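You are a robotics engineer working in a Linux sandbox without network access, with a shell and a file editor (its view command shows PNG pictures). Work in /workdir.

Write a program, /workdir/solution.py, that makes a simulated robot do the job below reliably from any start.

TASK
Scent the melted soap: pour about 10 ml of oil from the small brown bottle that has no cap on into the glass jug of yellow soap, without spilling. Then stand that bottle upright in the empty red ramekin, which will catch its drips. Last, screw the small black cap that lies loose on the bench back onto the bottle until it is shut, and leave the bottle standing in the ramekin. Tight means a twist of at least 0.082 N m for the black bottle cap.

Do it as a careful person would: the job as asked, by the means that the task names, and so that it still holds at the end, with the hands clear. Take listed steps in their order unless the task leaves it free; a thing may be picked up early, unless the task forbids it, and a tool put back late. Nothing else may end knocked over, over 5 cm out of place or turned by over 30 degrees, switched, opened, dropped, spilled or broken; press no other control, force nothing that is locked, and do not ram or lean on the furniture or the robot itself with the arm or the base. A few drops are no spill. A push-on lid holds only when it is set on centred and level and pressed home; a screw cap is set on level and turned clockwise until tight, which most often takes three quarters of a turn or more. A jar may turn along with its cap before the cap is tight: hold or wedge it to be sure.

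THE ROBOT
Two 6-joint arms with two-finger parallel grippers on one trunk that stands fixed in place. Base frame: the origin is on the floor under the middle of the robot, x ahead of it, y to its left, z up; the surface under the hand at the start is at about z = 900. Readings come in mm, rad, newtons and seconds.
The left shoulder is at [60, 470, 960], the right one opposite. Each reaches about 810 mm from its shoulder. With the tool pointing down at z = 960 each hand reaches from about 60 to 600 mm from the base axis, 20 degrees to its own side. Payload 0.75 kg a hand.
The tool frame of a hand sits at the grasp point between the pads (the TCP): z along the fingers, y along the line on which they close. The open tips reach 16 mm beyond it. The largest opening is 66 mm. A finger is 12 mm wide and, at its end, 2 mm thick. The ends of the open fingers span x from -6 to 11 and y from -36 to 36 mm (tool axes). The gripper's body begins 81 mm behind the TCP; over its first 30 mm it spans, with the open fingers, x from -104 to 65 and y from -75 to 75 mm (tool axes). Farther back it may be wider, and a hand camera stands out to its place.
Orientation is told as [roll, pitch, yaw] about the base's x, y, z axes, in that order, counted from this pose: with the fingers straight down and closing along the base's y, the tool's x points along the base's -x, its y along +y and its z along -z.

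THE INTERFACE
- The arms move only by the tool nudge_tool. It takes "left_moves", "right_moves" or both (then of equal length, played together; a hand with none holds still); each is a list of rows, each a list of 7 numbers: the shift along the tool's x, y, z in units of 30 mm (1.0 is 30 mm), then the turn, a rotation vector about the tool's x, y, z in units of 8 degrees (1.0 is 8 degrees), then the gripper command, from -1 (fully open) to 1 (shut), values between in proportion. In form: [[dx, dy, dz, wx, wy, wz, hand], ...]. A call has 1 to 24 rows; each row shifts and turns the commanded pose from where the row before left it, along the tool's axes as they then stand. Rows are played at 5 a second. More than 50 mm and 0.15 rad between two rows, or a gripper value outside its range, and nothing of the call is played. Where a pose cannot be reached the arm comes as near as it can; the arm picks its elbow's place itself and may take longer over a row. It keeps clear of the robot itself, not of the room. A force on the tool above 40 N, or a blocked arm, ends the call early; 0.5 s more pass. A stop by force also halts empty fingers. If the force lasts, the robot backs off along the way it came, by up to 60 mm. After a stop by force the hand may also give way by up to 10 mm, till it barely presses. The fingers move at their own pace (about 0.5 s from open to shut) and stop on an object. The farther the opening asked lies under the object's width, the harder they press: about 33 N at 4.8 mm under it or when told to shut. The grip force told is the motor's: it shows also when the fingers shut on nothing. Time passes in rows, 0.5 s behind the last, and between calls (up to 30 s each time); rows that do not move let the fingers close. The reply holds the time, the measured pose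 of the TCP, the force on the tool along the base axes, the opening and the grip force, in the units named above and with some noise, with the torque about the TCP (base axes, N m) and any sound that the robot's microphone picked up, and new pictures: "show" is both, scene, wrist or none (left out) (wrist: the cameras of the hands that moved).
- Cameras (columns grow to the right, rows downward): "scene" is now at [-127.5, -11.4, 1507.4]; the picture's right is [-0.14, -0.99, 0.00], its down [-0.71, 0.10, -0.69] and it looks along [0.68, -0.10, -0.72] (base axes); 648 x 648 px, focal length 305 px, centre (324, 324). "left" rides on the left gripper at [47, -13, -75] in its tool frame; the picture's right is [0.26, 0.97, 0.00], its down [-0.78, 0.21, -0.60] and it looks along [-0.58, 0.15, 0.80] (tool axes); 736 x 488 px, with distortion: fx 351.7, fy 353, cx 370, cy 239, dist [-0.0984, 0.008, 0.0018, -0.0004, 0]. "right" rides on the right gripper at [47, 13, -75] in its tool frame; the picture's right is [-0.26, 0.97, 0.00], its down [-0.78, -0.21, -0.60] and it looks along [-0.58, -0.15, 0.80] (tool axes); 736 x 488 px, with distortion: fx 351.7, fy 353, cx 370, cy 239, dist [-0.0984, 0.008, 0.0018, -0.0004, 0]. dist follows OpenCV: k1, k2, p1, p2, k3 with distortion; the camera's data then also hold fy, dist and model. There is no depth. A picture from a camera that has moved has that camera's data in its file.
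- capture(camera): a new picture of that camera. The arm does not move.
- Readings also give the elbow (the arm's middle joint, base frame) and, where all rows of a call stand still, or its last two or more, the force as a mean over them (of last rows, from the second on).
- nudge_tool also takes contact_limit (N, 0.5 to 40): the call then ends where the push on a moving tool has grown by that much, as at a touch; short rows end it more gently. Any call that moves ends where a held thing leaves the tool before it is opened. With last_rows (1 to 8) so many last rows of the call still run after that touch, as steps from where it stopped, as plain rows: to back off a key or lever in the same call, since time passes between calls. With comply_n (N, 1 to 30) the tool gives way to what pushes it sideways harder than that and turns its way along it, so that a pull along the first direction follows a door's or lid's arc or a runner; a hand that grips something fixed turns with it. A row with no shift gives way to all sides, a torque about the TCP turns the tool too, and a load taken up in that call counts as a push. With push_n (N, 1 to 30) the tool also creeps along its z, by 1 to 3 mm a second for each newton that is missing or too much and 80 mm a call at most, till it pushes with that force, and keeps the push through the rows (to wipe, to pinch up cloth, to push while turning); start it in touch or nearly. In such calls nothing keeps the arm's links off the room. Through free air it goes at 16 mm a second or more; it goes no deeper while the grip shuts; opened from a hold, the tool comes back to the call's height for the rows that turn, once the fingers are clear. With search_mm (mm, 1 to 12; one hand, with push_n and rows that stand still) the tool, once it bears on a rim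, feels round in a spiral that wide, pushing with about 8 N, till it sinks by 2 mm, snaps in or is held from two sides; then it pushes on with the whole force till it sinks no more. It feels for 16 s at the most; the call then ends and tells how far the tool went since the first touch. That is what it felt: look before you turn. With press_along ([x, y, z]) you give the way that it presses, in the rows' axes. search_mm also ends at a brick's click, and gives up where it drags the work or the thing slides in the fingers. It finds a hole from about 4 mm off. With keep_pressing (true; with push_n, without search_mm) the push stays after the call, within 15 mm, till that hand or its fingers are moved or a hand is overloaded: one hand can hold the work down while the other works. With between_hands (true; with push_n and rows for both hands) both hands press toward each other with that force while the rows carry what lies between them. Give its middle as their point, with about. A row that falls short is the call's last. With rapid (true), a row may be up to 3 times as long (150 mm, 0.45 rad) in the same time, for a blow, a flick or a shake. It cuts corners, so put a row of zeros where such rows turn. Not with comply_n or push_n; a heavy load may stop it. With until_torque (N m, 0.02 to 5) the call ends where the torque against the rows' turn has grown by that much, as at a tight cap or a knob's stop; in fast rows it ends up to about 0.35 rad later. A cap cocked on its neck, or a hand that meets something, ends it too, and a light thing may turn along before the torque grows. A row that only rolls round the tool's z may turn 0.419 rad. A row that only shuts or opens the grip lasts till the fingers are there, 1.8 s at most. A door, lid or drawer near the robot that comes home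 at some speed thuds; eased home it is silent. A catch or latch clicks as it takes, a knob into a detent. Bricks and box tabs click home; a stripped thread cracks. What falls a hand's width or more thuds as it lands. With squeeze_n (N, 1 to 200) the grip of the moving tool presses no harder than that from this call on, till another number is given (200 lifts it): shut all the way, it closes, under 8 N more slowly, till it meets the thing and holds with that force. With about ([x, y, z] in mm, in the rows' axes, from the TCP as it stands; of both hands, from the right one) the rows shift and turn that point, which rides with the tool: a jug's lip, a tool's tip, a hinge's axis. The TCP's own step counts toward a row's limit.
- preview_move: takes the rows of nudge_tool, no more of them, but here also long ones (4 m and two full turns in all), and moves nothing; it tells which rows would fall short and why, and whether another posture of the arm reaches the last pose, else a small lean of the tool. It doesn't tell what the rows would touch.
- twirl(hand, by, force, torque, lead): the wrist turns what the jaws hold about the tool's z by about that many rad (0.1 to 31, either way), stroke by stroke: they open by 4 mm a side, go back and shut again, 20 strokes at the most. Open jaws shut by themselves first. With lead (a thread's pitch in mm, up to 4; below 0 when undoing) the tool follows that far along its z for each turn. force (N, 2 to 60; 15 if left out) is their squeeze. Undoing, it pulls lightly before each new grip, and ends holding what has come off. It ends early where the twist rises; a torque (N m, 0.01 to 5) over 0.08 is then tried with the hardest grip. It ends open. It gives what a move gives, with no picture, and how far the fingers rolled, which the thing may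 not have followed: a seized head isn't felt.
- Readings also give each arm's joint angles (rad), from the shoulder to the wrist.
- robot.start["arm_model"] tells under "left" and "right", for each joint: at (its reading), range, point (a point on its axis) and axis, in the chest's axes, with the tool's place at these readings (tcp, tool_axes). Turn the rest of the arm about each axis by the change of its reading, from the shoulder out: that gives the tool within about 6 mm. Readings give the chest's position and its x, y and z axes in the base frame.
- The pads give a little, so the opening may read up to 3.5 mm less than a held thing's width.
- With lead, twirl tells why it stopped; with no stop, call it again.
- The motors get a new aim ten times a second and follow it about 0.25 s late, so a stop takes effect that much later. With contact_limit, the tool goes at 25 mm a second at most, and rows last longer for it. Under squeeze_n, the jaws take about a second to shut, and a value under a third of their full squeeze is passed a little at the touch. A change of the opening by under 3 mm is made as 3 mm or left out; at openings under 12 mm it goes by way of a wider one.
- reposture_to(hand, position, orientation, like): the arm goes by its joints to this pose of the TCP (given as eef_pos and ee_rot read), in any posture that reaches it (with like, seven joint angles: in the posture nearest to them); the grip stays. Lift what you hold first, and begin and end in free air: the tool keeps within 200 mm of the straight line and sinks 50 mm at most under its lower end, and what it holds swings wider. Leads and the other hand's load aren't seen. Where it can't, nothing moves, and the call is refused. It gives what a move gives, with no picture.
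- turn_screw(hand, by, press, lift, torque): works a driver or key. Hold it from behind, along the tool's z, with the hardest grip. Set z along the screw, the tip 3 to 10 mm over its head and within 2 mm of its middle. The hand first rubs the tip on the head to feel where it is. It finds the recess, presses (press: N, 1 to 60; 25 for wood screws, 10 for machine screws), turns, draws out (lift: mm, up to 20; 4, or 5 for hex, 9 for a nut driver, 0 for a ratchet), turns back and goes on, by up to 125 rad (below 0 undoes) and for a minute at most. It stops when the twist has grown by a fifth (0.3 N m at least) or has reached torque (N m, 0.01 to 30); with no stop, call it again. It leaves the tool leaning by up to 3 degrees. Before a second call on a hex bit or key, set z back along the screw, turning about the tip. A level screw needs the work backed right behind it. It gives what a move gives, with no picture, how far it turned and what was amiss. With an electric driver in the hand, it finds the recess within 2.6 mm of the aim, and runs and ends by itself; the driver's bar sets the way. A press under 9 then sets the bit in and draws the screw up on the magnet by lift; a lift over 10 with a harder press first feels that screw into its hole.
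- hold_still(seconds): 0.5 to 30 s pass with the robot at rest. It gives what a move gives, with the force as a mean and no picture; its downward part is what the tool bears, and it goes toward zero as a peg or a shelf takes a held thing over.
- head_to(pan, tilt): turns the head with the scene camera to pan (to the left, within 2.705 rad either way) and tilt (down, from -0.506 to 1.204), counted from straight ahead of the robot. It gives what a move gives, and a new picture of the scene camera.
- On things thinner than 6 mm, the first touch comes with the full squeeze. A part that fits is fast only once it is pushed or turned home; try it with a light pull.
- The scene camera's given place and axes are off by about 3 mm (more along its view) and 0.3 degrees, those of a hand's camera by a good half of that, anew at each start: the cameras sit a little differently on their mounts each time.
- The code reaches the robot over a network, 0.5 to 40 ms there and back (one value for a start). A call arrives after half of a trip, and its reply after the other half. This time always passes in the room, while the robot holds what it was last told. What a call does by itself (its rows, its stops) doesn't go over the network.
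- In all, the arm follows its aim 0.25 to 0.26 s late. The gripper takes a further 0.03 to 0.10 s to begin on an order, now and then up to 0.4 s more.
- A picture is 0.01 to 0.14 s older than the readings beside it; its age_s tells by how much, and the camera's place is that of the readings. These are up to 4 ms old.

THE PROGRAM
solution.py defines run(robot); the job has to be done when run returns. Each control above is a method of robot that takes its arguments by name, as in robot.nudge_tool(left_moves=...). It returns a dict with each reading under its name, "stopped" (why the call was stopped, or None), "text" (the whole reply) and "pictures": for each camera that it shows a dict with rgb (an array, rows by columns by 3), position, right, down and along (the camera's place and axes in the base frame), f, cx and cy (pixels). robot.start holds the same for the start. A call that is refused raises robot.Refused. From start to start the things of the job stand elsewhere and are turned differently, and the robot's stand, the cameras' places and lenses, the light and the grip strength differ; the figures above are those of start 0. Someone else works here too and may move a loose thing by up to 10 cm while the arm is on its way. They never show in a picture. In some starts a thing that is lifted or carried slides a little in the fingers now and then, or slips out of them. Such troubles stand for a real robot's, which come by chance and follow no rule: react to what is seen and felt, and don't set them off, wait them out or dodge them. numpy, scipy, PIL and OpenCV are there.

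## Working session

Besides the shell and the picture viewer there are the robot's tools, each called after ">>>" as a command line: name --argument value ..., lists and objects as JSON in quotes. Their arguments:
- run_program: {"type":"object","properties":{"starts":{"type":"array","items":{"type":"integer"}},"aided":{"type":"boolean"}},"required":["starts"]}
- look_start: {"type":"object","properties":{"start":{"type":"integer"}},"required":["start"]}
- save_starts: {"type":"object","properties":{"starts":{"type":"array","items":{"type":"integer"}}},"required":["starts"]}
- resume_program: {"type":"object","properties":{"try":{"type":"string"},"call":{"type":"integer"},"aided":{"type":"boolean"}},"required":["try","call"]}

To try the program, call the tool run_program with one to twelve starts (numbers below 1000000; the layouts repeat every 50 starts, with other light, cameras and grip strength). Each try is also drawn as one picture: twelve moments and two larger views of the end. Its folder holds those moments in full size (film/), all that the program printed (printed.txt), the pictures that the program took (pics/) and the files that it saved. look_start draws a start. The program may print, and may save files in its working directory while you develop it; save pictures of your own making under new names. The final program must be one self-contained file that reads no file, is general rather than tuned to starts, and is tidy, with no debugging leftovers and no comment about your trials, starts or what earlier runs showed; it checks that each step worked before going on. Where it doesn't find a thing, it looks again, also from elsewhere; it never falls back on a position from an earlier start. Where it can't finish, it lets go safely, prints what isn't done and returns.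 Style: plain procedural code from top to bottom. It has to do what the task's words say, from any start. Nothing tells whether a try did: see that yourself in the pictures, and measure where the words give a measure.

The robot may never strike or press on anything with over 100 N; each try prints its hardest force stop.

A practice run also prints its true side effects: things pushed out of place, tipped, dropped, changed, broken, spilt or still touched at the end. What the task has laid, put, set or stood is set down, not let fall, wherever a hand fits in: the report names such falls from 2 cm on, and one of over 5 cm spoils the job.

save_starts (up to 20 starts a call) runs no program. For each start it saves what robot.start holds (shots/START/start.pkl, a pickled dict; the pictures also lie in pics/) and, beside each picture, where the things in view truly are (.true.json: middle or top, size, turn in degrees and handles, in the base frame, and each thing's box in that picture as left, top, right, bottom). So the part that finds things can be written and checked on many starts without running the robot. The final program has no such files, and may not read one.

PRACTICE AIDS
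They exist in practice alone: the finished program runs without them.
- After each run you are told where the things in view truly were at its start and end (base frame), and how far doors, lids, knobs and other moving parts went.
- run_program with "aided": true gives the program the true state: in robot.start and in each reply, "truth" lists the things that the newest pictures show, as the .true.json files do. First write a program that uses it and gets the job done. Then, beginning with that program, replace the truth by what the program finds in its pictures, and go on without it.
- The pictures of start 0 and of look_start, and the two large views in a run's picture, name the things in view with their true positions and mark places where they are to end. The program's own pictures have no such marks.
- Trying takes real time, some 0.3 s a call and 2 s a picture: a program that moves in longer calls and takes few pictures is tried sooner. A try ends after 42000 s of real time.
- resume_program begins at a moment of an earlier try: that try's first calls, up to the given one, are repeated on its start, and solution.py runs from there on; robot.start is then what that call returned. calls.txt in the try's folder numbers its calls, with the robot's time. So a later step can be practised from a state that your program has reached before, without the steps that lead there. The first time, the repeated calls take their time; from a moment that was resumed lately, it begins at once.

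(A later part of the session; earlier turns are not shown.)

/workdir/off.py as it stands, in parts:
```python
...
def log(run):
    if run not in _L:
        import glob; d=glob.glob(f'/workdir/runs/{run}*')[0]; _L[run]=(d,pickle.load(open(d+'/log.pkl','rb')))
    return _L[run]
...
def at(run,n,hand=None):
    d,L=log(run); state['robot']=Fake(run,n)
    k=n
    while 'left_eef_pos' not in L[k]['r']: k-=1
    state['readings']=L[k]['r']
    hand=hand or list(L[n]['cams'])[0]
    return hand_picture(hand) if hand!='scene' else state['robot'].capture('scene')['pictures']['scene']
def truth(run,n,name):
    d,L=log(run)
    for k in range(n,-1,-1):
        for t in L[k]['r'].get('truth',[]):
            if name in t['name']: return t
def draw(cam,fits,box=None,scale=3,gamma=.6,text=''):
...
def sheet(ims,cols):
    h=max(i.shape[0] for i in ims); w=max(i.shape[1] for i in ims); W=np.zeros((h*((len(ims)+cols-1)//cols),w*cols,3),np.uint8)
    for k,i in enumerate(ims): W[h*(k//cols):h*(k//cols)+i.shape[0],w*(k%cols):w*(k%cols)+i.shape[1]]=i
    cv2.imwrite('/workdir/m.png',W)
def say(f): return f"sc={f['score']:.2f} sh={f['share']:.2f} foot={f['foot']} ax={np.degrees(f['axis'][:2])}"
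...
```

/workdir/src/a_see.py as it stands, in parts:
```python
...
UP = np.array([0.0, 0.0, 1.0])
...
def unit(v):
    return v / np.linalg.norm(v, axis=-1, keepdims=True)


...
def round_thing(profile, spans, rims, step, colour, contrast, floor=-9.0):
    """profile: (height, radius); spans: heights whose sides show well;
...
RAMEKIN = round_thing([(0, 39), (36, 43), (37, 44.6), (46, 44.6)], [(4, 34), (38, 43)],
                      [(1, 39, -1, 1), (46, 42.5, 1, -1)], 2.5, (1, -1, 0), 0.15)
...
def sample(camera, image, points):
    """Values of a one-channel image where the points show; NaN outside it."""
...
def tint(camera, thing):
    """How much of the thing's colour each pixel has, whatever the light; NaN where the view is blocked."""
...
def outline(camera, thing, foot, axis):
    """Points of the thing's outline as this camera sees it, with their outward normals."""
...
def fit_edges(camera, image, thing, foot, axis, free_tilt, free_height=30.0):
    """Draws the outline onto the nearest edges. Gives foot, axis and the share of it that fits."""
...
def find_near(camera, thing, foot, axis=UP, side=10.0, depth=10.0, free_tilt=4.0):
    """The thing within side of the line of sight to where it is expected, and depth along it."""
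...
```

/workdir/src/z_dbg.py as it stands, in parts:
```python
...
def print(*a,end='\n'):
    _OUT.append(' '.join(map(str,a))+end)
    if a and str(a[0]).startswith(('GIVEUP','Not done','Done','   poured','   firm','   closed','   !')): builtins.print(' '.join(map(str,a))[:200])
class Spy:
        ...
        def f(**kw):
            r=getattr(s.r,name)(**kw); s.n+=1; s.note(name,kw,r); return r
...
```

View /workdir/m.png

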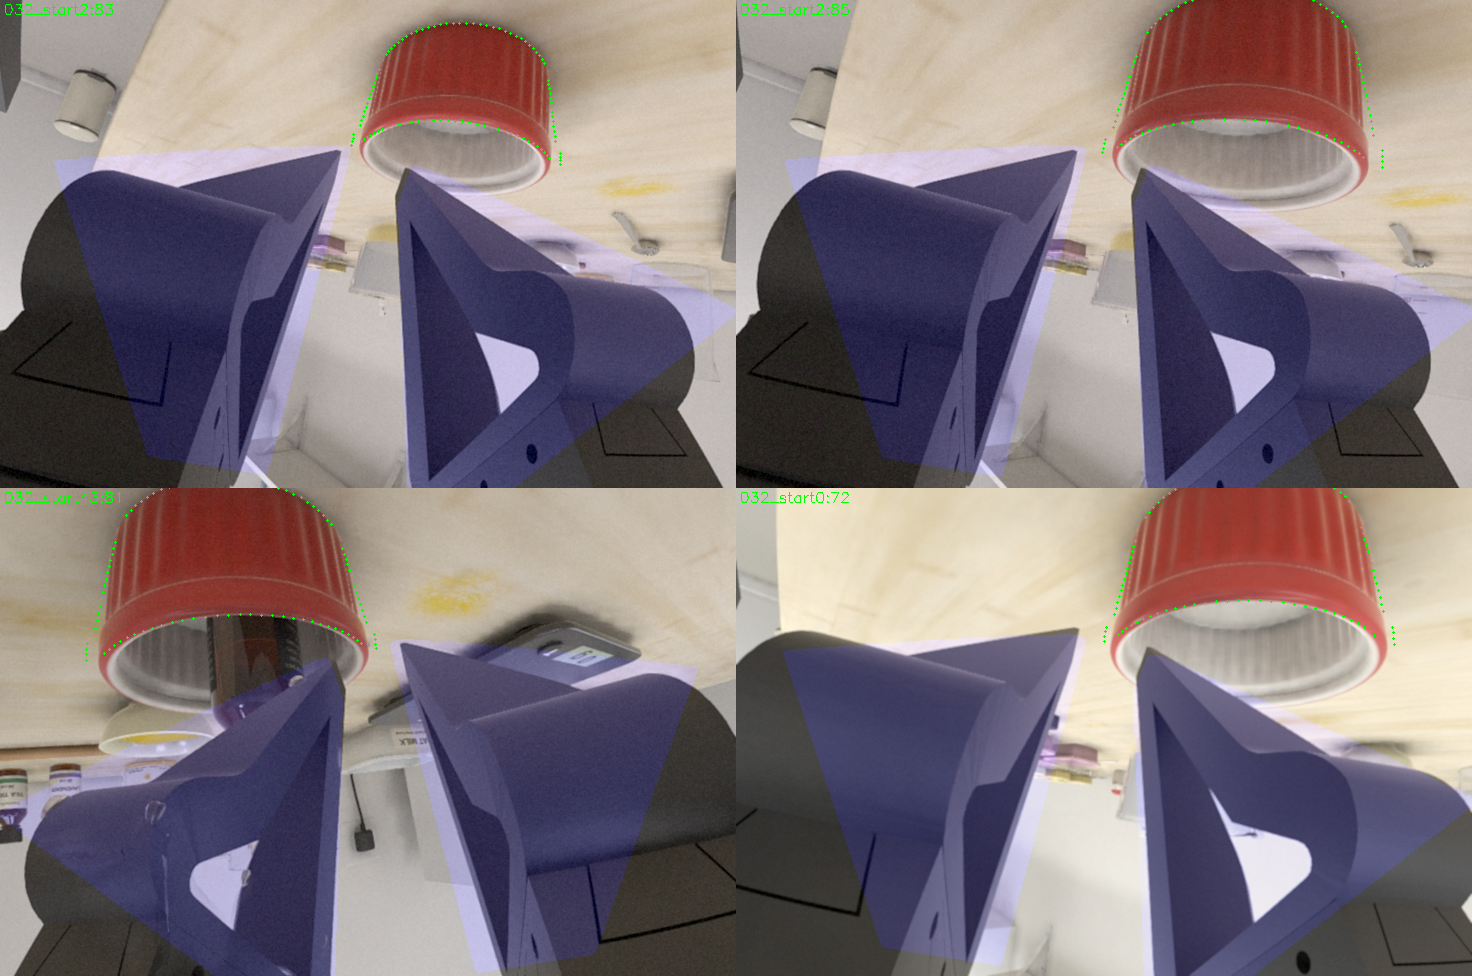

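```bash
cd /workdir && cat > t8.py <<'E'
from off import *
run,n='032_start43',81
cam=at(run,n); r=truth(run,n,'ramekin'); foot=np.array(r['centre'])-[0,0,23]
RING=round_thing([(0,39),(46,44.6)],[(43,43.5)],[(45,44.6,1,1),(46,43,1,-1)],2.0,(1,-2,1),.1)
g=find_near(cam,RING,foot,UP,6,6,1); print(say(g),foot)
ims=[draw(cam,[(RAMEKIN,dict(foot=foot,axis=UP))],(60,0,420,240),2.5,.7),draw(cam,[(RAMEKIN,g),(RING,g)],(60,0,420,240),2.5,.7)]
run,n='032_start2',83
cam=at(run,n); r=truth(run,n,'ramekin'); d,L=log(run); f=L[n]['fits'][0][4]
g=find_near(cam,RING,f['foot'],f['axis'],6,16,1); print(say(g),f['foot'])
ims+=[draw(cam,[(RAMEKIN,g),(RING,g)],(300,0,660,240),2.5,.7)]
cam=at('032_start43',81); ims+=[draw(cam,[],(60,200,420,440),2.5,.6)]
sheet(ims,2)
E
python t8.py
```

```text
sc=0.65 sh=0.94 foot=[607.8 -67.  899.5] ax=[ 0.3 -0.3] [606. -67. 900.]
sc=0.92 sh=0.96 foot=[409.3  85.1 893. ] ax=[ 0.8 -1.3] [397.9  92.2 902.4]
```

View /workdir/m.png

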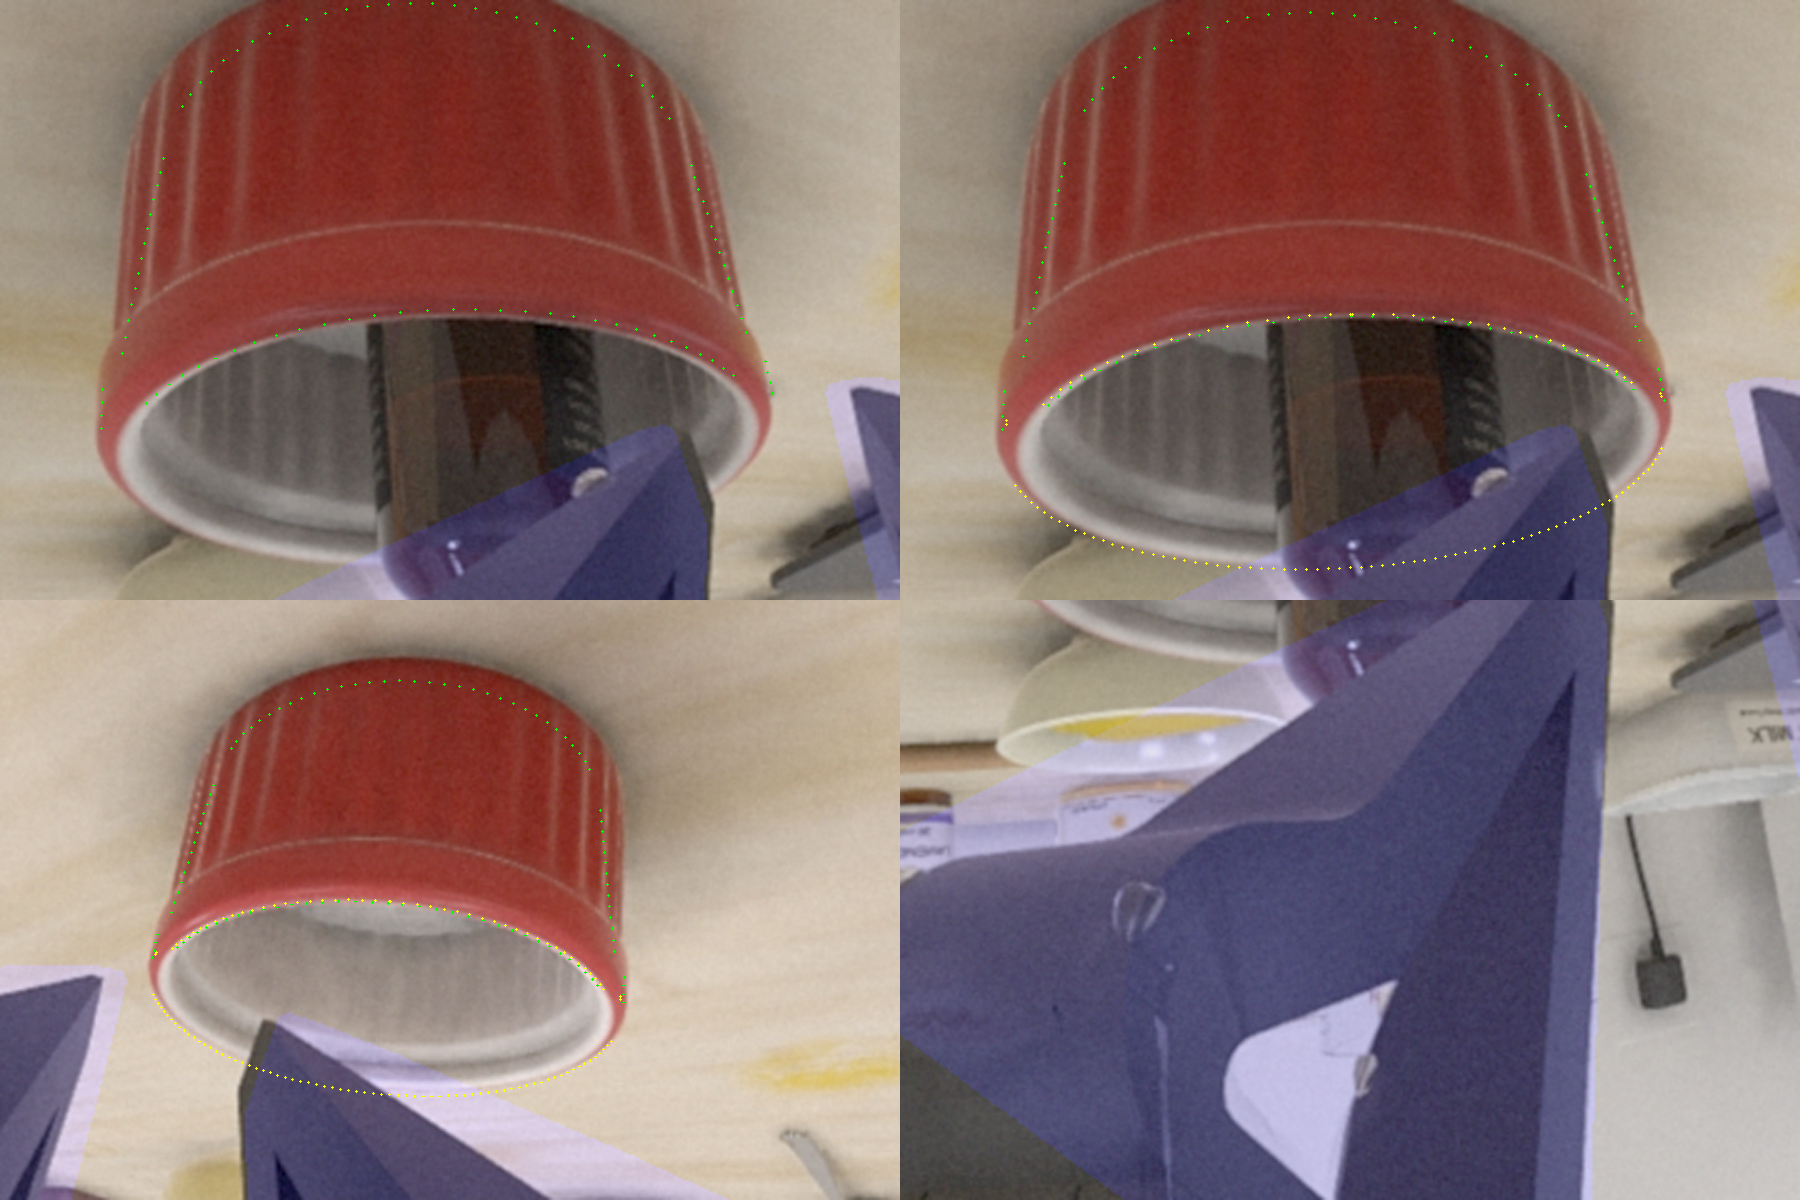

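```bash
cd /workdir && cat > t8.py <<'E'
from off import *
cases=[]
for run in ('032_start43','032_start2','032_start0','030_start1','030_start47','030_start43'):
    d,L=log(run); c=0
    for n,e in enumerate(L):
        for f in e.get('fits',[]):
            if f[0]=='RAMEKIN' and f[4]['score']>.5 and c<3: cases.append((run,n,at(run,n),f)); c+=1
def model(r0,r1,rc,hb,rb,ht,rt): return round_thing([(0,r0),(35,r1),(37,rc),(46,rc)],[(5,33),(38,43)],[(hb,rb,-1,1),(ht,rt,1,-1)],2.5,(1,-1,0),.15)
def resid(cam,img,T,foot,axis):
    P,N=outline(cam,T,foot,axis); t=np.arange(-4,4,.1); v=sample(cam,img,P[:,None]+t[:,None]*N[:,None]); dr=v[:,:-10]-v[:,10:]; ok=np.isfinite(dr).all(1)
    return np.clip(t[5:-5][np.nan_to_num(dr).argmax(1)][ok],-1.5,1.5)
imgs=[tint(c[2],RAMEKIN) for c in cases]
def cost(p,show=0):
    T=model(p[0],p[1],44.6,2,p[2],p[3],p[4]); R=[]
    for (run,n,cam,f),img in zip(cases,imgs):
        foot=f[4]['foot']+8*unit(f[4]['foot']-cam['position']); ax=f[4]['axis']
        foot,ax,sh=fit_edges(cam,img,T,foot,ax,2); R+=list(resid(cam,img,T,foot,ax))
        if show: print(run,n,round(sh,2),foot+23*ax-truth(run,n,'ramekin')['centre'],np.degrees(ax[:2]))
    return np.sqrt(np.mean(np.square(R)))
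from scipy.optimize import minimize
x=np.array([42.5,43.3,42,45.8,43]); r=minimize(cost,x,method='Nelder-Mead',options=dict(initial_simplex=np.r_[[x],x+.6*np.eye(5)],maxfev=80)); print(r.x.round(2).tolist(),r.fun); cost(r.x,1)
ims=[]
for n in (8,19,28,40,76):
    d,L=log('032_start43')
    while 'right' not in L[n]['cams']: n+=1
    c=at('032_start43',n); del c['blocked']; ims.append(draw(c,[],(0,0,736,488),.8,.55,str(n)))
c=at('032_start43',81); del c['blocked']; ims.append(draw(c,[],(0,0,736,488),.8,.55,'81'))
sheet(ims,3)
E
python t8.py
```

```text
[42.81, 43.66, 42.43, 46.48, 42.28] 0.1639231346639698
032_start43 76 1.0 [-0.8 -0.  -2.4] [1.7 0.1]
032_start43 79 1.0 [-0.3 -0.3 -2.7] [2.1 0.1]
032_start43 81 1.0 [-0.2 -0.4 -1.6] [ 1.8 -0.1]
032_start2 69 1.0 [ 2.2  4.  -9.9] [ 1.9 -1.6]
032_start2 80 1.0 [ 2.8  4.9 -9.8] [ 1.7 -1.8]
032_start2 83 1.0 [ 3.5  4.4 -8.4] [ 1.8 -2.1]
032_start0 67 1.0 [-2.8 -2.5  1.7] [0.5 0.6]
032_start0 70 1.0 [-4.8 -1.4  0.9] [0.7 0.9]
032_start0 72 1.0 [-5.8 -1.1  0.8] [0.6 1.1]
030_start1 23 1.0 [-0.5 -4.5 -0.4] [-2.8 -3.1]
030_start1 26 1.0 [-3.6 -2.4 -1.8] [-2.7 -3. ]
030_start1 28 0.7 [-12.2   1.9   5.3] [-1.1 -1.3]
030_start47 71 1.0 [ 0.7  2.1 -6. ] [2.6 0.2]
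030_start47 74 1.0 [ 2.5  2.1 -3.7] [2.4 0.5]
030_start47 76 0.77 [ 3.4  2.4 -1.3] [1.6 0.6]
030_start43 42 1.0 [-0.8  0.  -2.1] [1.7 0.1]
030_start43 45 1.0 [-0.3  0.4 -1.1] [1.5 0.3]
030_start43 47 1.0 [0.1 0.5 0.7] [ 0.9 -0.2]
```

View /workdir/m.png

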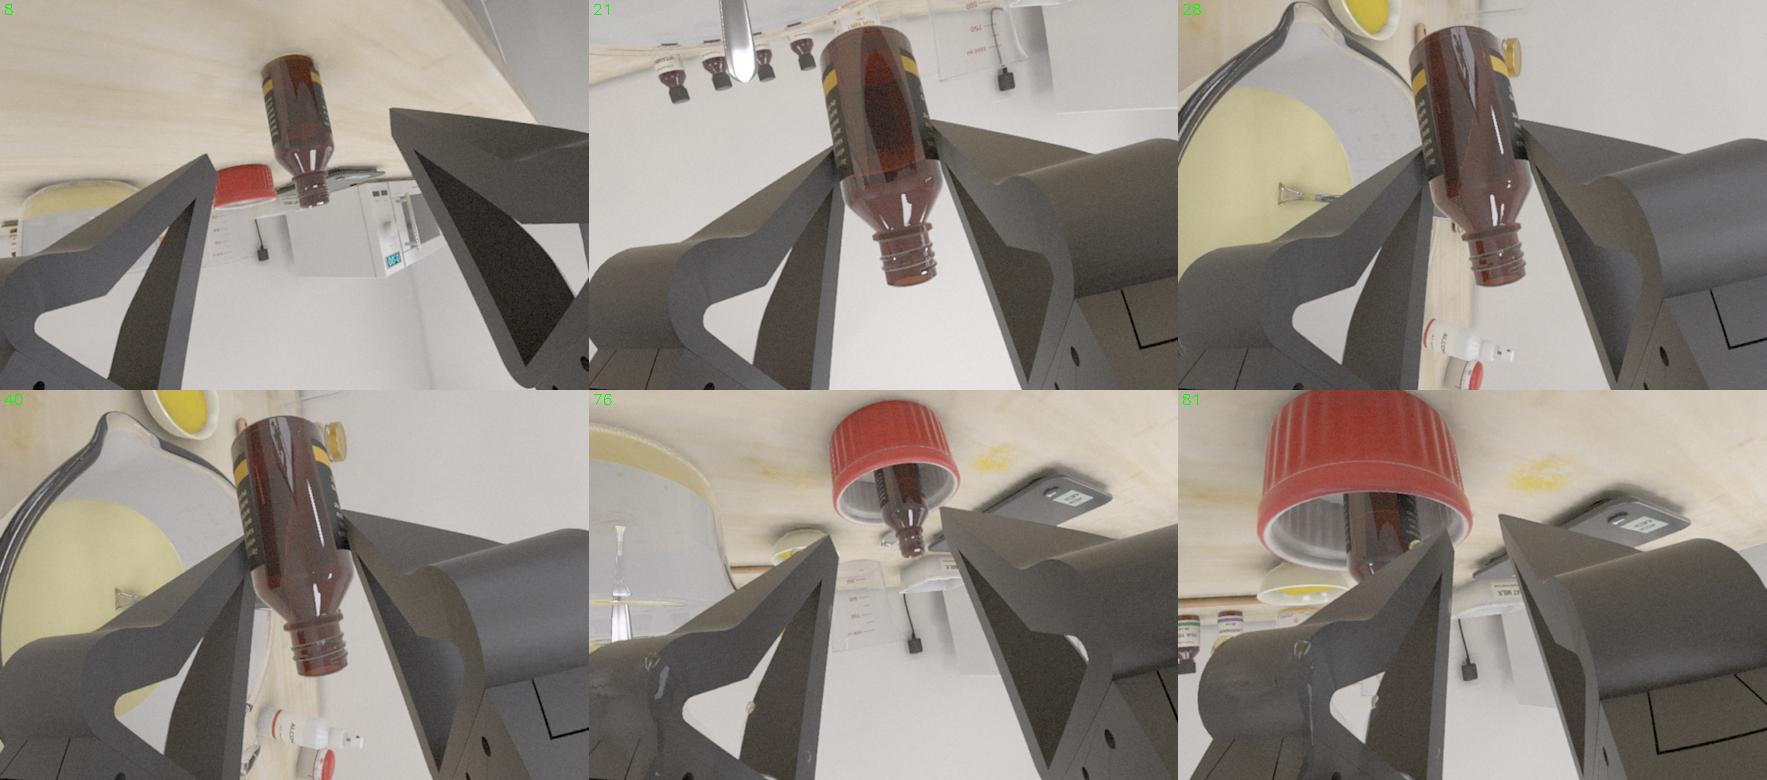

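```bash
cd /workdir && ls && wc -l src/* && cat src/a_see.py
```

```text
__pycache__
boost.py
crops.py
dev
ed.py
jf.py
jf2.py
kin.py
lag.py
lay.py
lg.py
m.png
m1.png
m2.png
mk.sh
mont.py
o.sh
off.py
pics
pin.py
prof.py
reach.py
rect.py
runs
shots
solution.py
spill.sh
src
start0
t1.py
t2.py
t3.py
t4.py
t5.py
t6.py
t7.py
t8.py
tab.py
tscene.py
v.py
zoom.py
  212 src/a_see.py
  308 src/b_move.py
  603 src/c_job.py
  278 src/c_old.py
    2 src/nopour.py
   18 src/p1.py
   13 src/p2.py
   24 src/p3.py
   13 src/p4.py
   14 src/p5.py
    6 src/p6.py
    8 src/p7.py
   83 src/z_dbg.py
 1582 total
"""Pour oil into the soap, stand the bottle in the ramekin and screw its cap on.

Lengths are in mm and angles in degrees unless they are joint angles (rad).
"""
import time

import cv2
import numpy as np
from scipy.spatial.transform import Rotation

UP = np.array([0.0, 0.0, 1.0])
BENCH = 900.0


class Miss(Exception):
    """A step has not worked this time; the text says why."""


class GiveUp(Exception):
    """The job cannot be carried on; the text says why."""


def unit(v):
    return v / np.linalg.norm(v, axis=-1, keepdims=True)


def apart(a, b):
    """Distance in the plane of the bench."""
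    return float(np.hypot(a[0] - b[0], a[1] - b[1]))


def flat(v):
    return np.array([v[0], v[1], 0.0])


# ---------------------------------------------------------------- seeing
# Every thing of the job is round. It is found by laying its outline on the picture.

def round_thing(profile, spans, rims, step, colour, contrast, floor=-9.0):
    """profile: (height, radius); spans: heights whose sides show well;
    rims: (height, radius, 1 top, -1 bottom or 0 a whole ring, 1 outer arc or -1 the arc across an opening);
    colour: weights of red, green and blue that make the thing stand out by about contrast;
    floor: whatever has less of that colour counts as the same background."""
    heights, radii = np.array(profile, float).T
    h = np.concatenate([np.linspace(a, b, int((b - a) / step) + 2) for a, b in spans])
    slope = (np.interp(h + 0.3, heights, radii) - np.interp(h - 0.3, heights, radii)) / 0.6
    return dict(side=np.c_[h, np.interp(h, heights, radii), slope], rims=rims, step=step,
                profile=profile, middle=(h.min() + h.max()) / 2,
                colour=np.array(colour, np.float32), contrast=contrast, floor=floor)


DARK = (-1 / 3, -1 / 3, -1 / 3)
BOTTLE_PROFILE = [(0, 14.5), (2, 16.3), (49, 16.3), (52.3, 15.4), (62.5, 7.8), (78.6, 7.65)]
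NECK_SPANS = [(54, 60.5), (66.5, 68.5), (76.5, 77.3)]
MOUTH = (78.5, 7.3, 1, 1)
BOTTLE = round_thing(BOTTLE_PROFILE, [(4, 48)] + NECK_SPANS, [(1, 15, -1, 1), MOUTH], 1.5, DARK, 0.3)
BOTTLE_TOP = round_thing(BOTTLE_PROFILE, [(44, 48)] + NECK_SPANS, [MOUTH], 0.6, DARK, 0.25)
BOTTLE_FROM_ABOVE = round_thing(BOTTLE_PROFILE, [(51.5, 52)], [(51.5, 15.5, 0, 1)], 1.0, (1.1, -1.6, 0.35), 0.06)
CAP = round_thing([(0, 11), (16, 11)], [(1.5, 14)], [(0, 11, -1, 1), (15.8, 10.6, 1, 1)], 1.0, DARK, 0.4)
CAP_OPENING = round_thing([(0, 8.5), (1, 8.5)], [(0, 0.1)], [(0, 8.5, 0, 1)], 0.6, DARK, 0.12, -0.24)
RAMEKIN = round_thing([(0, 39), (36, 43), (37, 44.6), (46, 44.6)], [(4, 34), (38, 43)],
                      [(1, 39, -1, 1), (46, 42.5, 1, -1)], 2.5, (1, -1, 0), 0.15)
RAMEKIN_RIM = round_thing(RAMEKIN["profile"], [(43, 43.5)], [(45, 44.6, 1, 1)], 2.0, (1, -2, 1), 0.1)
JUG = round_thing([(0, 58), (109, 75)], [(30, 104)], [(26, 62, -1, 1), (107, 75, 1, 1)], 4.0,
                  (-0.42, -0.42, 1.08), 0.08)


def capped_bottle(proud):
    """The bottle with its cap standing that much higher than a shut one."""
    profile = BOTTLE_PROFILE[:-1] + [(66 + proud, 7.8), (66.3 + proud, 11), (82.3 + proud, 11)]
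    spans = [(44, 48), (54, 60.5), (68 + proud, 80 + proud)]
    return round_thing(profile, spans, [(82.1 + proud, 10.6, 1, 1)], 1.0, DARK, 0.3)


def project(camera, points):
    """Pixels of points given in the base frame."""
    axes = np.array([camera["right"], camera["down"], camera["along"]], float)
    q = (np.asarray(points, float) - camera["position"]) @ axes.T
    depth = np.maximum(q[..., 2], 1.0)
    x, y = np.clip(q[..., 0] / depth, -1.7, 1.7), np.clip(q[..., 1] / depth, -1.7, 1.7)
    if "dist" in camera:
        k1, k2, p1, p2, k3 = camera["dist"]
        s = x * x + y * y
        gain = 1 + s * (k1 + s * (k2 + s * k3))
        x, y = (x * gain + 2 * p1 * x * y + p2 * (s + 2 * x * x),
                y * gain + 2 * p2 * x * y + p1 * (s + 2 * y * y))
    return np.stack([camera["f"] * x + camera["cx"], camera.get("fy", camera["f"]) * y + camera["cy"]], -1) - 0.5


def sample(camera, image, points):
    """Values of a one-channel image where the points show; NaN outside it."""
    pixels = project(camera, points).astype(np.float32)
    row = pixels.reshape(-1, 2)
    grid = np.r_[row, np.zeros((-len(row) % 512, 2), np.float32)].reshape(-1, 512, 2)
    values = cv2.remap(image, grid, None, cv2.INTER_LINEAR, borderValue=np.nan)
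    return values.ravel()[:len(row)].reshape(pixels.shape[:-1])


def tint(camera, thing):
    """How much of the thing's colour each pixel has, whatever the light; NaN where the view is blocked."""
    rgb = cv2.GaussianBlur(camera["rgb"].astype(np.float32), (0, 0), 0.7)
    light = np.float32(np.percentile(rgb[::4, ::4].mean(-1), 80))
    image = np.maximum(rgb @ thing["colour"] / light, thing["floor"])
    if "blocked" in camera:
        image[camera["blocked"] > 0] = np.nan
    return image


def block(camera, points):
    """Marks the part of the picture that the hull of these points covers as not to be used."""
    mask = camera.setdefault("blocked", np.zeros(camera["rgb"].shape[:2], np.uint8))
    hull = cv2.convexHull(project(camera, points).astype(np.int32))
    cv2.fillConvexPoly(mask, hull, 1)
    cv2.polylines(mask, [hull], True, 1, 5)


def outline(camera, thing, foot, axis):
    """Points of the thing's outline as this camera sees it, with their outward normals."""
    offset = camera["position"] - foot
    eye = offset @ axis
    distance = np.linalg.norm(offset - eye * axis)
    near = (offset - eye * axis) / distance
    across = np.cross(axis, near)
    h, r, slope = thing["side"].T
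    cos = (r - slope * (h - eye)) / distance
    h, r, slope, cos = (v[np.abs(cos) < 0.8, None] for v in (h, r, slope, cos))
    points, normals = [], []
    for sign in (-1, 1):
        out = cos * near + sign * np.sqrt(1 - cos * cos) * across
        points.append(foot + h * axis + r * out)
        normals.append(unit(out - slope * axis))
    for h, r, end, arc in thing["rims"]:
        angle = np.arange(0, 2 * np.pi, thing["step"] / r)[:, None]
        shows = (np.cos(angle[:, 0]) - r / distance) * np.sign((h - eye) * end) * arc > 0.25
        out = (np.cos(angle) * near + np.sin(angle) * across)[shows | (end == 0)]
        rim = foot + h * axis + r * out
        normal = unit(np.cross(np.cross(axis, out), rim - camera["position"]))
        points.append(rim)
        normals.append(normal * np.sign(np.sum(normal * (arc * out + end * axis), 1))[:, None])
    return np.concatenate(points), np.concatenate(normals)


def best_shift(camera, image, thing, foot, axis, shifts, gap):
    """The shifted place at which the outline parts the thing's colour from the rest best."""
    points, normals = outline(camera, thing, foot, axis)
    every = max(1, len(points) // 70)
    points, normals = points[::every] + shifts[:, None], gap * normals[::every]
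    step = sample(camera, image, points - normals) - sample(camera, image, points + normals)
    seen = np.maximum(np.isfinite(step).sum(1), 0.6 * len(normals))
    score = np.nansum(np.clip(step / thing["contrast"], -1, 1), 1) / seen
    return foot + shifts[score.argmax()], float(score.max())


def fit_edges(camera, image, thing, foot, axis, free_tilt, free_height=30.0):
    """Draws the outline onto the nearest edges. Gives foot, axis and the share of it that fits."""
    middle = foot + axis * thing["middle"]
    middle0, axis0 = middle, axis
    prior = 1 / np.array([30, 30, free_height] + [np.radians(free_tilt)] * 3)
    pixel = np.linalg.norm(middle - camera["position"]) / camera["f"]
    for reach in (3, 2, 1.5, 1, 1):
        points, normals = outline(camera, thing, middle - axis * thing["middle"], axis)
        reach = max(reach * thing["step"] ** 0.5, 2.5 * pixel)
        t = np.arange(-reach - 2 * pixel, reach + 2 * pixel, pixel / 2)
        values = sample(camera, image, points[:, None] + t[:, None] * normals[:, None])
        drop, t = values[:, :-6] - values[:, 6:], t[3:-3]
        seen = np.isfinite(drop).all(1)
        drop = np.nan_to_num(drop)
        at, row = np.clip(drop.argmax(1), 1, len(t) - 2), np.arange(len(points))
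        before, peak, after = drop[row, at - 1], drop[row, at], drop[row, at + 1]
        edge = t[at] + pixel / 4 * np.clip((before - after) / np.minimum(before - 2 * peak + after, -1e-6), -2, 2)
        found = seen & (peak > thing["contrast"] / 3)
        design = np.c_[normals, np.cross(points - middle, normals)]
        pull = np.r_[middle0 - middle, np.cross(axis, axis0)]
        change = np.zeros(6)
        for scale in (reach / 2, reach / 4, pixel):
            weight = found / (1 + ((edge - design @ change) / max(scale, pixel)) ** 2) / (3 * pixel)
            change = np.linalg.lstsq(np.r_[design * weight[:, None], np.diag(prior)],
                                     np.r_[edge * weight, pull * prior], rcond=None)[0]
        middle, axis = middle + change[:3], unit(axis + np.cross(change[3:], axis))
    fits = found & (np.abs(edge - design @ change) < max(0.4 * thing["step"], 0.5, 1.2 * pixel))
    return middle - axis * thing["middle"], axis, fits.sum() / max(seen.sum(), 0.5 * len(points))


def find_near(camera, thing, foot, axis=UP, side=10.0, depth=10.0, free_tilt=4.0):
    """The thing within side of the line of sight to where it is expected, and depth along it."""
    image = tint(camera, thing)
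    sight = unit(foot + axis * thing["middle"] - camera["position"])
    right = unit(np.cross(sight, camera["down"]))
    step = max(2.0, thing["step"])
    sideways = np.linspace(-side, side, 2 * int(side / step) + 1)
    grid = np.meshgrid(sideways, sideways, np.linspace(-depth, depth, 2 * int(depth / 8) + 1))
    shifts = np.stack(grid, -1).reshape(-1, 3) @ np.array([right, np.cross(sight, right), sight])
    middle, places = foot + axis * thing["middle"], []
    for lean in 5.0 * np.arange(-(free_tilt // 4), free_tilt // 4 + 1):
        leaning = Rotation.from_rotvec(lean * sight, degrees=True).apply(axis)
        places.append(best_shift(camera, image, thing, middle - leaning * thing["middle"], leaning, shifts,
                                 0.75 * step) + (leaning, abs(lean)))
    foot, score, axis, _ = max(places, key=lambda place: place[1] - 0.01 * place[3])
    foot, axis, share = fit_edges(camera, image, thing, foot, axis, free_tilt)
    return dict(foot=foot, axis=axis, score=score, share=share)


def find_on_bench(camera, thing, middle=(550.0, -60.0), half=(270.0, 480.0)):
    """The place on this part of the bench that looks most like the thing, as score and foot."""
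    image = tint(camera, thing)
    tile = np.arange(-28.0, 29.0, 4.0)
    shifts = np.stack(np.meshgrid(tile, tile, [0.0]), -1).reshape(-1, 3)
    gap = 1.2 * (np.linalg.norm(camera["position"] - [500, 0, BENCH]) / camera["f"])
    xs, ys = (middle[k] + np.arange(-half[k], half[k] + 1, 60.0) for k in (0, 1))
    foot, score = max((best_shift(camera, image, thing, np.array([x, y, BENCH]), UP, shifts, gap)
                       for x in xs for y in ys), key=lambda place: place[1])
    return score, fit_edges(camera, image, thing, foot, UP, 0.01, 0.01)[0]
```

```bash
cd /workdir && cat src/b_move.py
```

```text
# ---------------------------------------------------------------- moving
# A pose is [x, y, z, tilt, roll, lean]. The tool always faces away from its own shoulder, which
# keeps the wrist from flipping: tilt raises the fingers from straight down toward level, lean
# swings them to the left and roll turns the tool about them.

SHOULDER = {"left": np.array([60.0, 470.0, 960.0]), "right": np.array([60.0, -470.0, 960.0])}
UPPER_ARM, FOREARM, HAND = 306.0, 300.0, 200.0
STRETCH = 590.0
FINGERS_DOWN = np.diag([-1.0, 1.0, -1.0])
WIDEST = 66.0

state = {}
arms = {}


def outward(hand, point):
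    return unit(flat(point[:3] - SHOULDER[hand]))


def bearing(hand, point):
    out = outward(hand, point)
    return np.degrees(np.arctan2(out[1], out[0]))


def tool_axes(hand, pose):
    facing = Rotation.from_euler("ZYX", [bearing(hand, pose), -pose[3], pose[5]], degrees=True)
    return facing.as_matrix() @ FINGERS_DOWN @ Rotation.from_euler("z", pose[4], degrees=True).as_matrix()


def reading(hand, name):
    return state["readings"][hand + "_" + name]


def tool_frame(hand):
    axes = Rotation.from_euler("xyz", reading(hand, "ee_rot")).as_matrix() @ FINGERS_DOWN
    return np.array(reading(hand, "eef_pos"), float), axes


def measured(hand):
    point, axes = tool_frame(hand)
    local = Rotation.from_euler("z", -bearing(hand, point), degrees=True).as_matrix() @ axes @ FINGERS_DOWN
    tilt, lean, roll = Rotation.from_matrix(local).as_euler("YXZ", degrees=True)
    return np.r_[point, -tilt, -roll, lean]


def wrist(hand, point, tilt):
    """The wrist's distance out from the shoulder and height above it."""
    tilt = np.radians(tilt)
    return apart(point, SHOULDER[hand]) - HAND * np.sin(tilt), point[2] - SHOULDER[hand][2] + HAND * np.cos(tilt)


def in_reach(hand, point, tilt, stretch=STRETCH):
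    return np.hypot(*wrist(hand, point, tilt)) <= stretch


def least_tilt(hand, point, lowest, highest):
    """The steepest tool within these tilts that reaches the point, or None."""
    return next((tilt for tilt in np.arange(lowest, highest + 0.5) if in_reach(hand, point, tilt)), None)


def joints(hand, pose):
    """Waist, shoulder, elbow and wrist angle for a pose."""
    out, up = wrist(hand, pose, pose[3])
    span, line = min(np.hypot(out, up), UPPER_ARM + FOREARM - 1), np.arctan2(out, up)
    upper = line - np.arccos((UPPER_ARM ** 2 + span ** 2 - FOREARM ** 2) / (2 * UPPER_ARM * span))
    fore = line + np.arccos((FOREARM ** 2 + span ** 2 - UPPER_ARM ** 2) / (2 * FOREARM * span))
    return np.array([np.radians(bearing(hand, pose)), upper, fore - upper, np.pi - np.radians(pose[3]) - fore])


def with_joints(hand, pose, angles):
    links = np.cumsum(angles[1:])
    out, up = np.array([np.sin(links), np.cos(links)]) @ [UPPER_ARM, FOREARM, HAND]
    point = SHOULDER[hand] + [out * np.cos(angles[0]), out * np.sin(angles[0]), up]
    return np.r_[point, 180 - np.degrees(links[2]), pose[4:]]


def joint_lag(hand, pose, way):
    """How far each joint comes to rest short of its command after moving that way (+1 or -1)."""
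    load = (apart(pose, SHOULDER[hand]) - 150 * np.sin(np.radians(pose[3])) - 500) / 100
    sag = np.array([0, -19 - 7 * load, 0.5, -4])
    friction = np.array([2.8, 20 + 4 * load, 7, 4])
    return (sag + way * friction) / 1000


def take_readings(reply):
    state.update(readings=reply, scene=reply["pictures"].get("scene"))
    return reply


def resync(hand):
    """Takes the command to be where an unloaded arm would have it."""
    arm, pose = arms[hand], measured(hand)
    arm["bias"] = np.zeros(4)
    arm["sent"] = with_joints(hand, pose, joints(hand, pose) + joint_lag(hand, pose, arm["way"]))


def play(hand, rows):
    """Plays rows on one hand; it is a miss if they are stopped."""
    fell_short = False
    for first in range(0, len(rows), 24):
        reply = take_readings(state["robot"].nudge_tool(**{hand + "_moves": rows[first:first + 24]}))
        fell_short = fell_short or "out of reach" in reply["text"]
        if reply["stopped"]:
            arms[hand].update(sent=measured(hand), aim=measured(hand), bias=np.zeros(4))
            raise Miss(reply["stopped"])
    if fell_short:
        resync(hand)


def wait(seconds):
    take_readings(state["robot"].hold_still(seconds=seconds))


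def rows_through(hand, poses):
    arm, rows = arms[hand], []
    for pose in poses:
        start, change = arm["sent"], pose - arm["sent"]
        count = int(max(np.linalg.norm(change[:3]) / 45, (np.linalg.norm(change[3:])
                        + abs(bearing(hand, pose) - bearing(hand, start))) / 8.4)) + 1
        for k in range(1, count + 1):
            target, axes = start + change * k / count, tool_axes(hand, arm["sent"])
            turn = Rotation.from_matrix(axes.T @ tool_axes(hand, target)).as_rotvec(degrees=True)
            rows.append(np.r_[axes.T @ (target - arm["sent"])[:3] / 30, turn / 8, arm["grip"]].tolist())
            arm["sent"] = target
    return rows


def go(hand, point=None, tilt=None, roll=None, lean=None, step=28.0, turn=6.0, free=True):
    """Moves the TCP along a straight line, leading each joint by its friction.
    step and turn are per row; free says that the tool ends in free air."""
    arm, start = arms[hand], measured(hand)
    start[4:] = arm["sent"][4:]
    aim = arm["aim"].copy()
    for place, value in ((slice(0, 3), point), (3, tilt), (4, roll), (5, lean)):
        if value is not None:
            aim[place] = value
    change = aim - start
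    swing = np.linalg.norm(change[3:]) + abs(bearing(hand, aim) - bearing(hand, start))
    count = int(max(np.linalg.norm(change[:3]) / step, swing / turn)) + 1
    path = [start + change * k / count for k in range(count + 1)]
    angles = [joints(hand, pose) for pose in path]
    poses, anchor, way = [], angles[0], arm["way"]
    for k in range(1, count + 1):
        moves = np.abs(angles[k] - anchor) > 0.0015
        way = np.where(moves, np.sign(angles[k] - anchor), way)
        anchor = np.where(moves, angles[k], anchor)
        for i in (0, 1) if k == 1 and (way != arm["way"]).any() else (k,):
            poses.append(with_joints(hand, path[i], angles[i] + joint_lag(hand, path[i], way) + arm["bias"]))
    arm["aim"], arm["way"] = aim, way
    play(hand, rows_through(hand, poses + poses[-1:]))
    pose = measured(hand)
    if free and np.linalg.norm((pose - aim)[:3]) < 12:
        lag = joints(hand, arm["sent"]) - joints(hand, pose)
        arm["bias"] = np.clip(lag - joint_lag(hand, pose, way), -0.04, 0.04)


def shift(hand, by, **options):
    return go(hand, measured(hand)[:3] + by, **options)


def settle(hand, within=1.0, tries=3):
    """Repeats the last move's end until the tool is that close to it."""
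    for _ in range(tries):
        error = arms[hand]["aim"] - measured(hand)
        if np.linalg.norm(error[:3]) < within and abs(error[3]) < 0.8 * within:
            return
        go(hand)


def send_joints(hand, angles):
    """Commands these joint angles. A joint whose command stays the same is held still by its friction."""
    arm = arms[hand]
    play(hand, rows_through(hand, [with_joints(hand, arm["sent"], angles)] * 2))
    arm["aim"][:4] = measured(hand)[:4]


def trim(hand, by, tries=4):
    """A fine shift across the fingers, made with the waist and the wrist alone."""
    arm, goal = arms[hand], measured(hand)[:3] + by
    for _ in range(tries):
        pose = measured(hand)
        across = tool_axes(hand, np.r_[pose[:4], 0, 0]).T @ (goal - pose[:3])
        miss = np.array([across[1], 0, 0, across[0]])
        miss[np.abs(miss) < 0.3] = 0
        if not miss.any():
            return
        way = np.where(miss, np.sign(miss), arm["way"])
        slack = 0.55 * (joint_lag(hand, pose, way) - joint_lag(hand, pose, arm["way"]))
        arm["way"] = way
        send_joints(hand, joints(hand, arm["sent"]) + slack + miss / [apart(pose, SHOULDER[hand]), 1, 1, HAND])


def sink(hand, depth):
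    """Lowers the tool with the shoulder alone, or presses with about 1 N for each mm that is blocked.
    Gives how far the tool went down."""
    arm, pose = arms[hand], measured(hand)
    arm["way"][1] = np.sign(depth)
    angles = joints(hand, arm["sent"])
    angles[1] = (joints(hand, pose) + joint_lag(hand, pose, arm["way"]) + arm["bias"])[1]
    send_joints(hand, angles + [0, depth / apart(pose, SHOULDER[hand]), 0, 0])
    return pose[2] - measured(hand)[2]


def lower(hand, most):
    """Lowers the tool till it is blocked (True) or has gone down that far (False)."""
    floor = measured(hand)[2] - most
    while measured(hand)[2] > floor:
        if sink(hand, 6) < 1.5 and sink(hand, 10) < 1.5:
            return True
    return False


def relax(hand):
    """Ends every push, so that the tool stays where it is when it lets go."""
    arm, pose = arms[hand], measured(hand)
    arm["way"] = np.zeros(4)
    send_joints(hand, joints(hand, pose) + joint_lag(hand, pose, arm["way"]) + arm["bias"])


def twist(hand):
    """The torque against a clockwise turn of the fingers, in N m."""
    return -float(tool_frame(hand)[1][:, 2] @ reading(hand, "wrist_torque"))


def roll_to(hand, roll):
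    """Turns the tool about its fingers and nothing else."""
    arm = arms[hand]
    arm["aim"][4] = roll
    play(hand, rows_through(hand, [np.r_[arm["sent"][:4], roll, arm["sent"][5]]] * 2))


def set_gap(hand, gap):
    """Opens or shuts the fingers; gives the gap that they come to."""
    arms[hand]["grip"] = 1 - 2 * gap / WIDEST
    play(hand, [[0, 0, 0, 0, 0, 0, arms[hand]["grip"]]] * 3)
    return reading(hand, "finger_gap")


def begin(robot):
    state.clear()
    state.update(robot=robot, places={})
    take_readings(robot.start)
    for hand in SHOULDER:
        arms[hand] = dict(sent=measured(hand), aim=measured(hand), way=np.zeros(4), bias=np.zeros(4),
                          grip=-1.0, holds=None, offset=np.zeros(3), slant=np.zeros(2))


def rise(hand):
    """Up and a little back, to above everything on the bench."""
    pose = measured(hand)
    if pose[2] < 1050:
        back = outward(hand, pose) * (pose[3] > 15)
        for by, tilt, step in ((30 * UP - 20 * back, pose[3], 10),
                               ((1070 - pose[2]) * UP - 70 * back, min(pose[3], 55), 24)):
            above = pose[:3] + by
            while not in_reach(hand, above, tilt):
                above -= 3 * outward(hand, above)
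            go(hand, above, tilt, step=step)


def park(hand, tilt=15):
    """Up and out to the hand's own side, clear of the bench and of the scene camera's view."""
    rise(hand)
    rest = np.array([300.0, SHOULDER[hand][1], 1150.0])
    if apart(measured(hand), rest) > 60:
        go(hand, rest, tilt, 0, 0, step=38, turn=7.5)


def hand_picture(hand):
    """A picture of the hand's camera with its own fingers marked as blocked."""
    camera = dict(state["robot"].capture(camera=hand)["pictures"][hand])
    point, axes = tool_frame(hand)
    for sign in (-1, 1):
        tip, root = (np.array([(x, sign * (reading(hand, "finger_gap") / 2 + y), z)
                               for x in (-width, width) for y in thickness])
                     for z, width, thickness in ((16.5, 6.5, (0.5, 3.5)), (-52, 29, (5, 26))))
        block(camera, point + np.concatenate(np.linspace(tip, root, 6)) @ axes.T)
    return camera


def plumb(hand, point):
    """The true vertical as it lies in this hand's readings."""
    out = outward(hand, point)
    return unit(UP + np.radians(arms[hand]["slant"]) @ np.array([out, np.cross(UP, out)]))


def sight(hand, thing, foot, side, depth=None, axis=None, camera=None, least=0.45, free_tilt=4.0):
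    """Looks for the thing near foot with the hand's camera; None if it is not there."""
    axis = plumb(hand, foot) if axis is None else axis
    seen = find_near(camera or hand_picture(hand), thing, foot, axis, side, depth or side, free_tilt)
    return seen if seen["score"] > least and seen["share"] > 0.75 * least else None


def note_slant(hand, seen, trust=0.6):
    """A standing thing shows how the true vertical lies in this hand's readings."""
    out = outward(hand, seen["foot"])
    slant = np.degrees([seen["axis"] @ out, seen["axis"] @ np.cross(UP, out)])
    arms[hand]["slant"] = trust * slant + (1 - trust) * arms[hand]["slant"]


def level(hand, tilt):
    """Tilt, roll and lean that truly give this tilt, with the fingers closing level."""
    forward, sideways = arms[hand]["slant"]
    if tilt < 15:
        return tilt - forward, 0.0, -sideways
    return tilt - forward, -sideways / np.sin(np.radians(tilt)), 0.0
```

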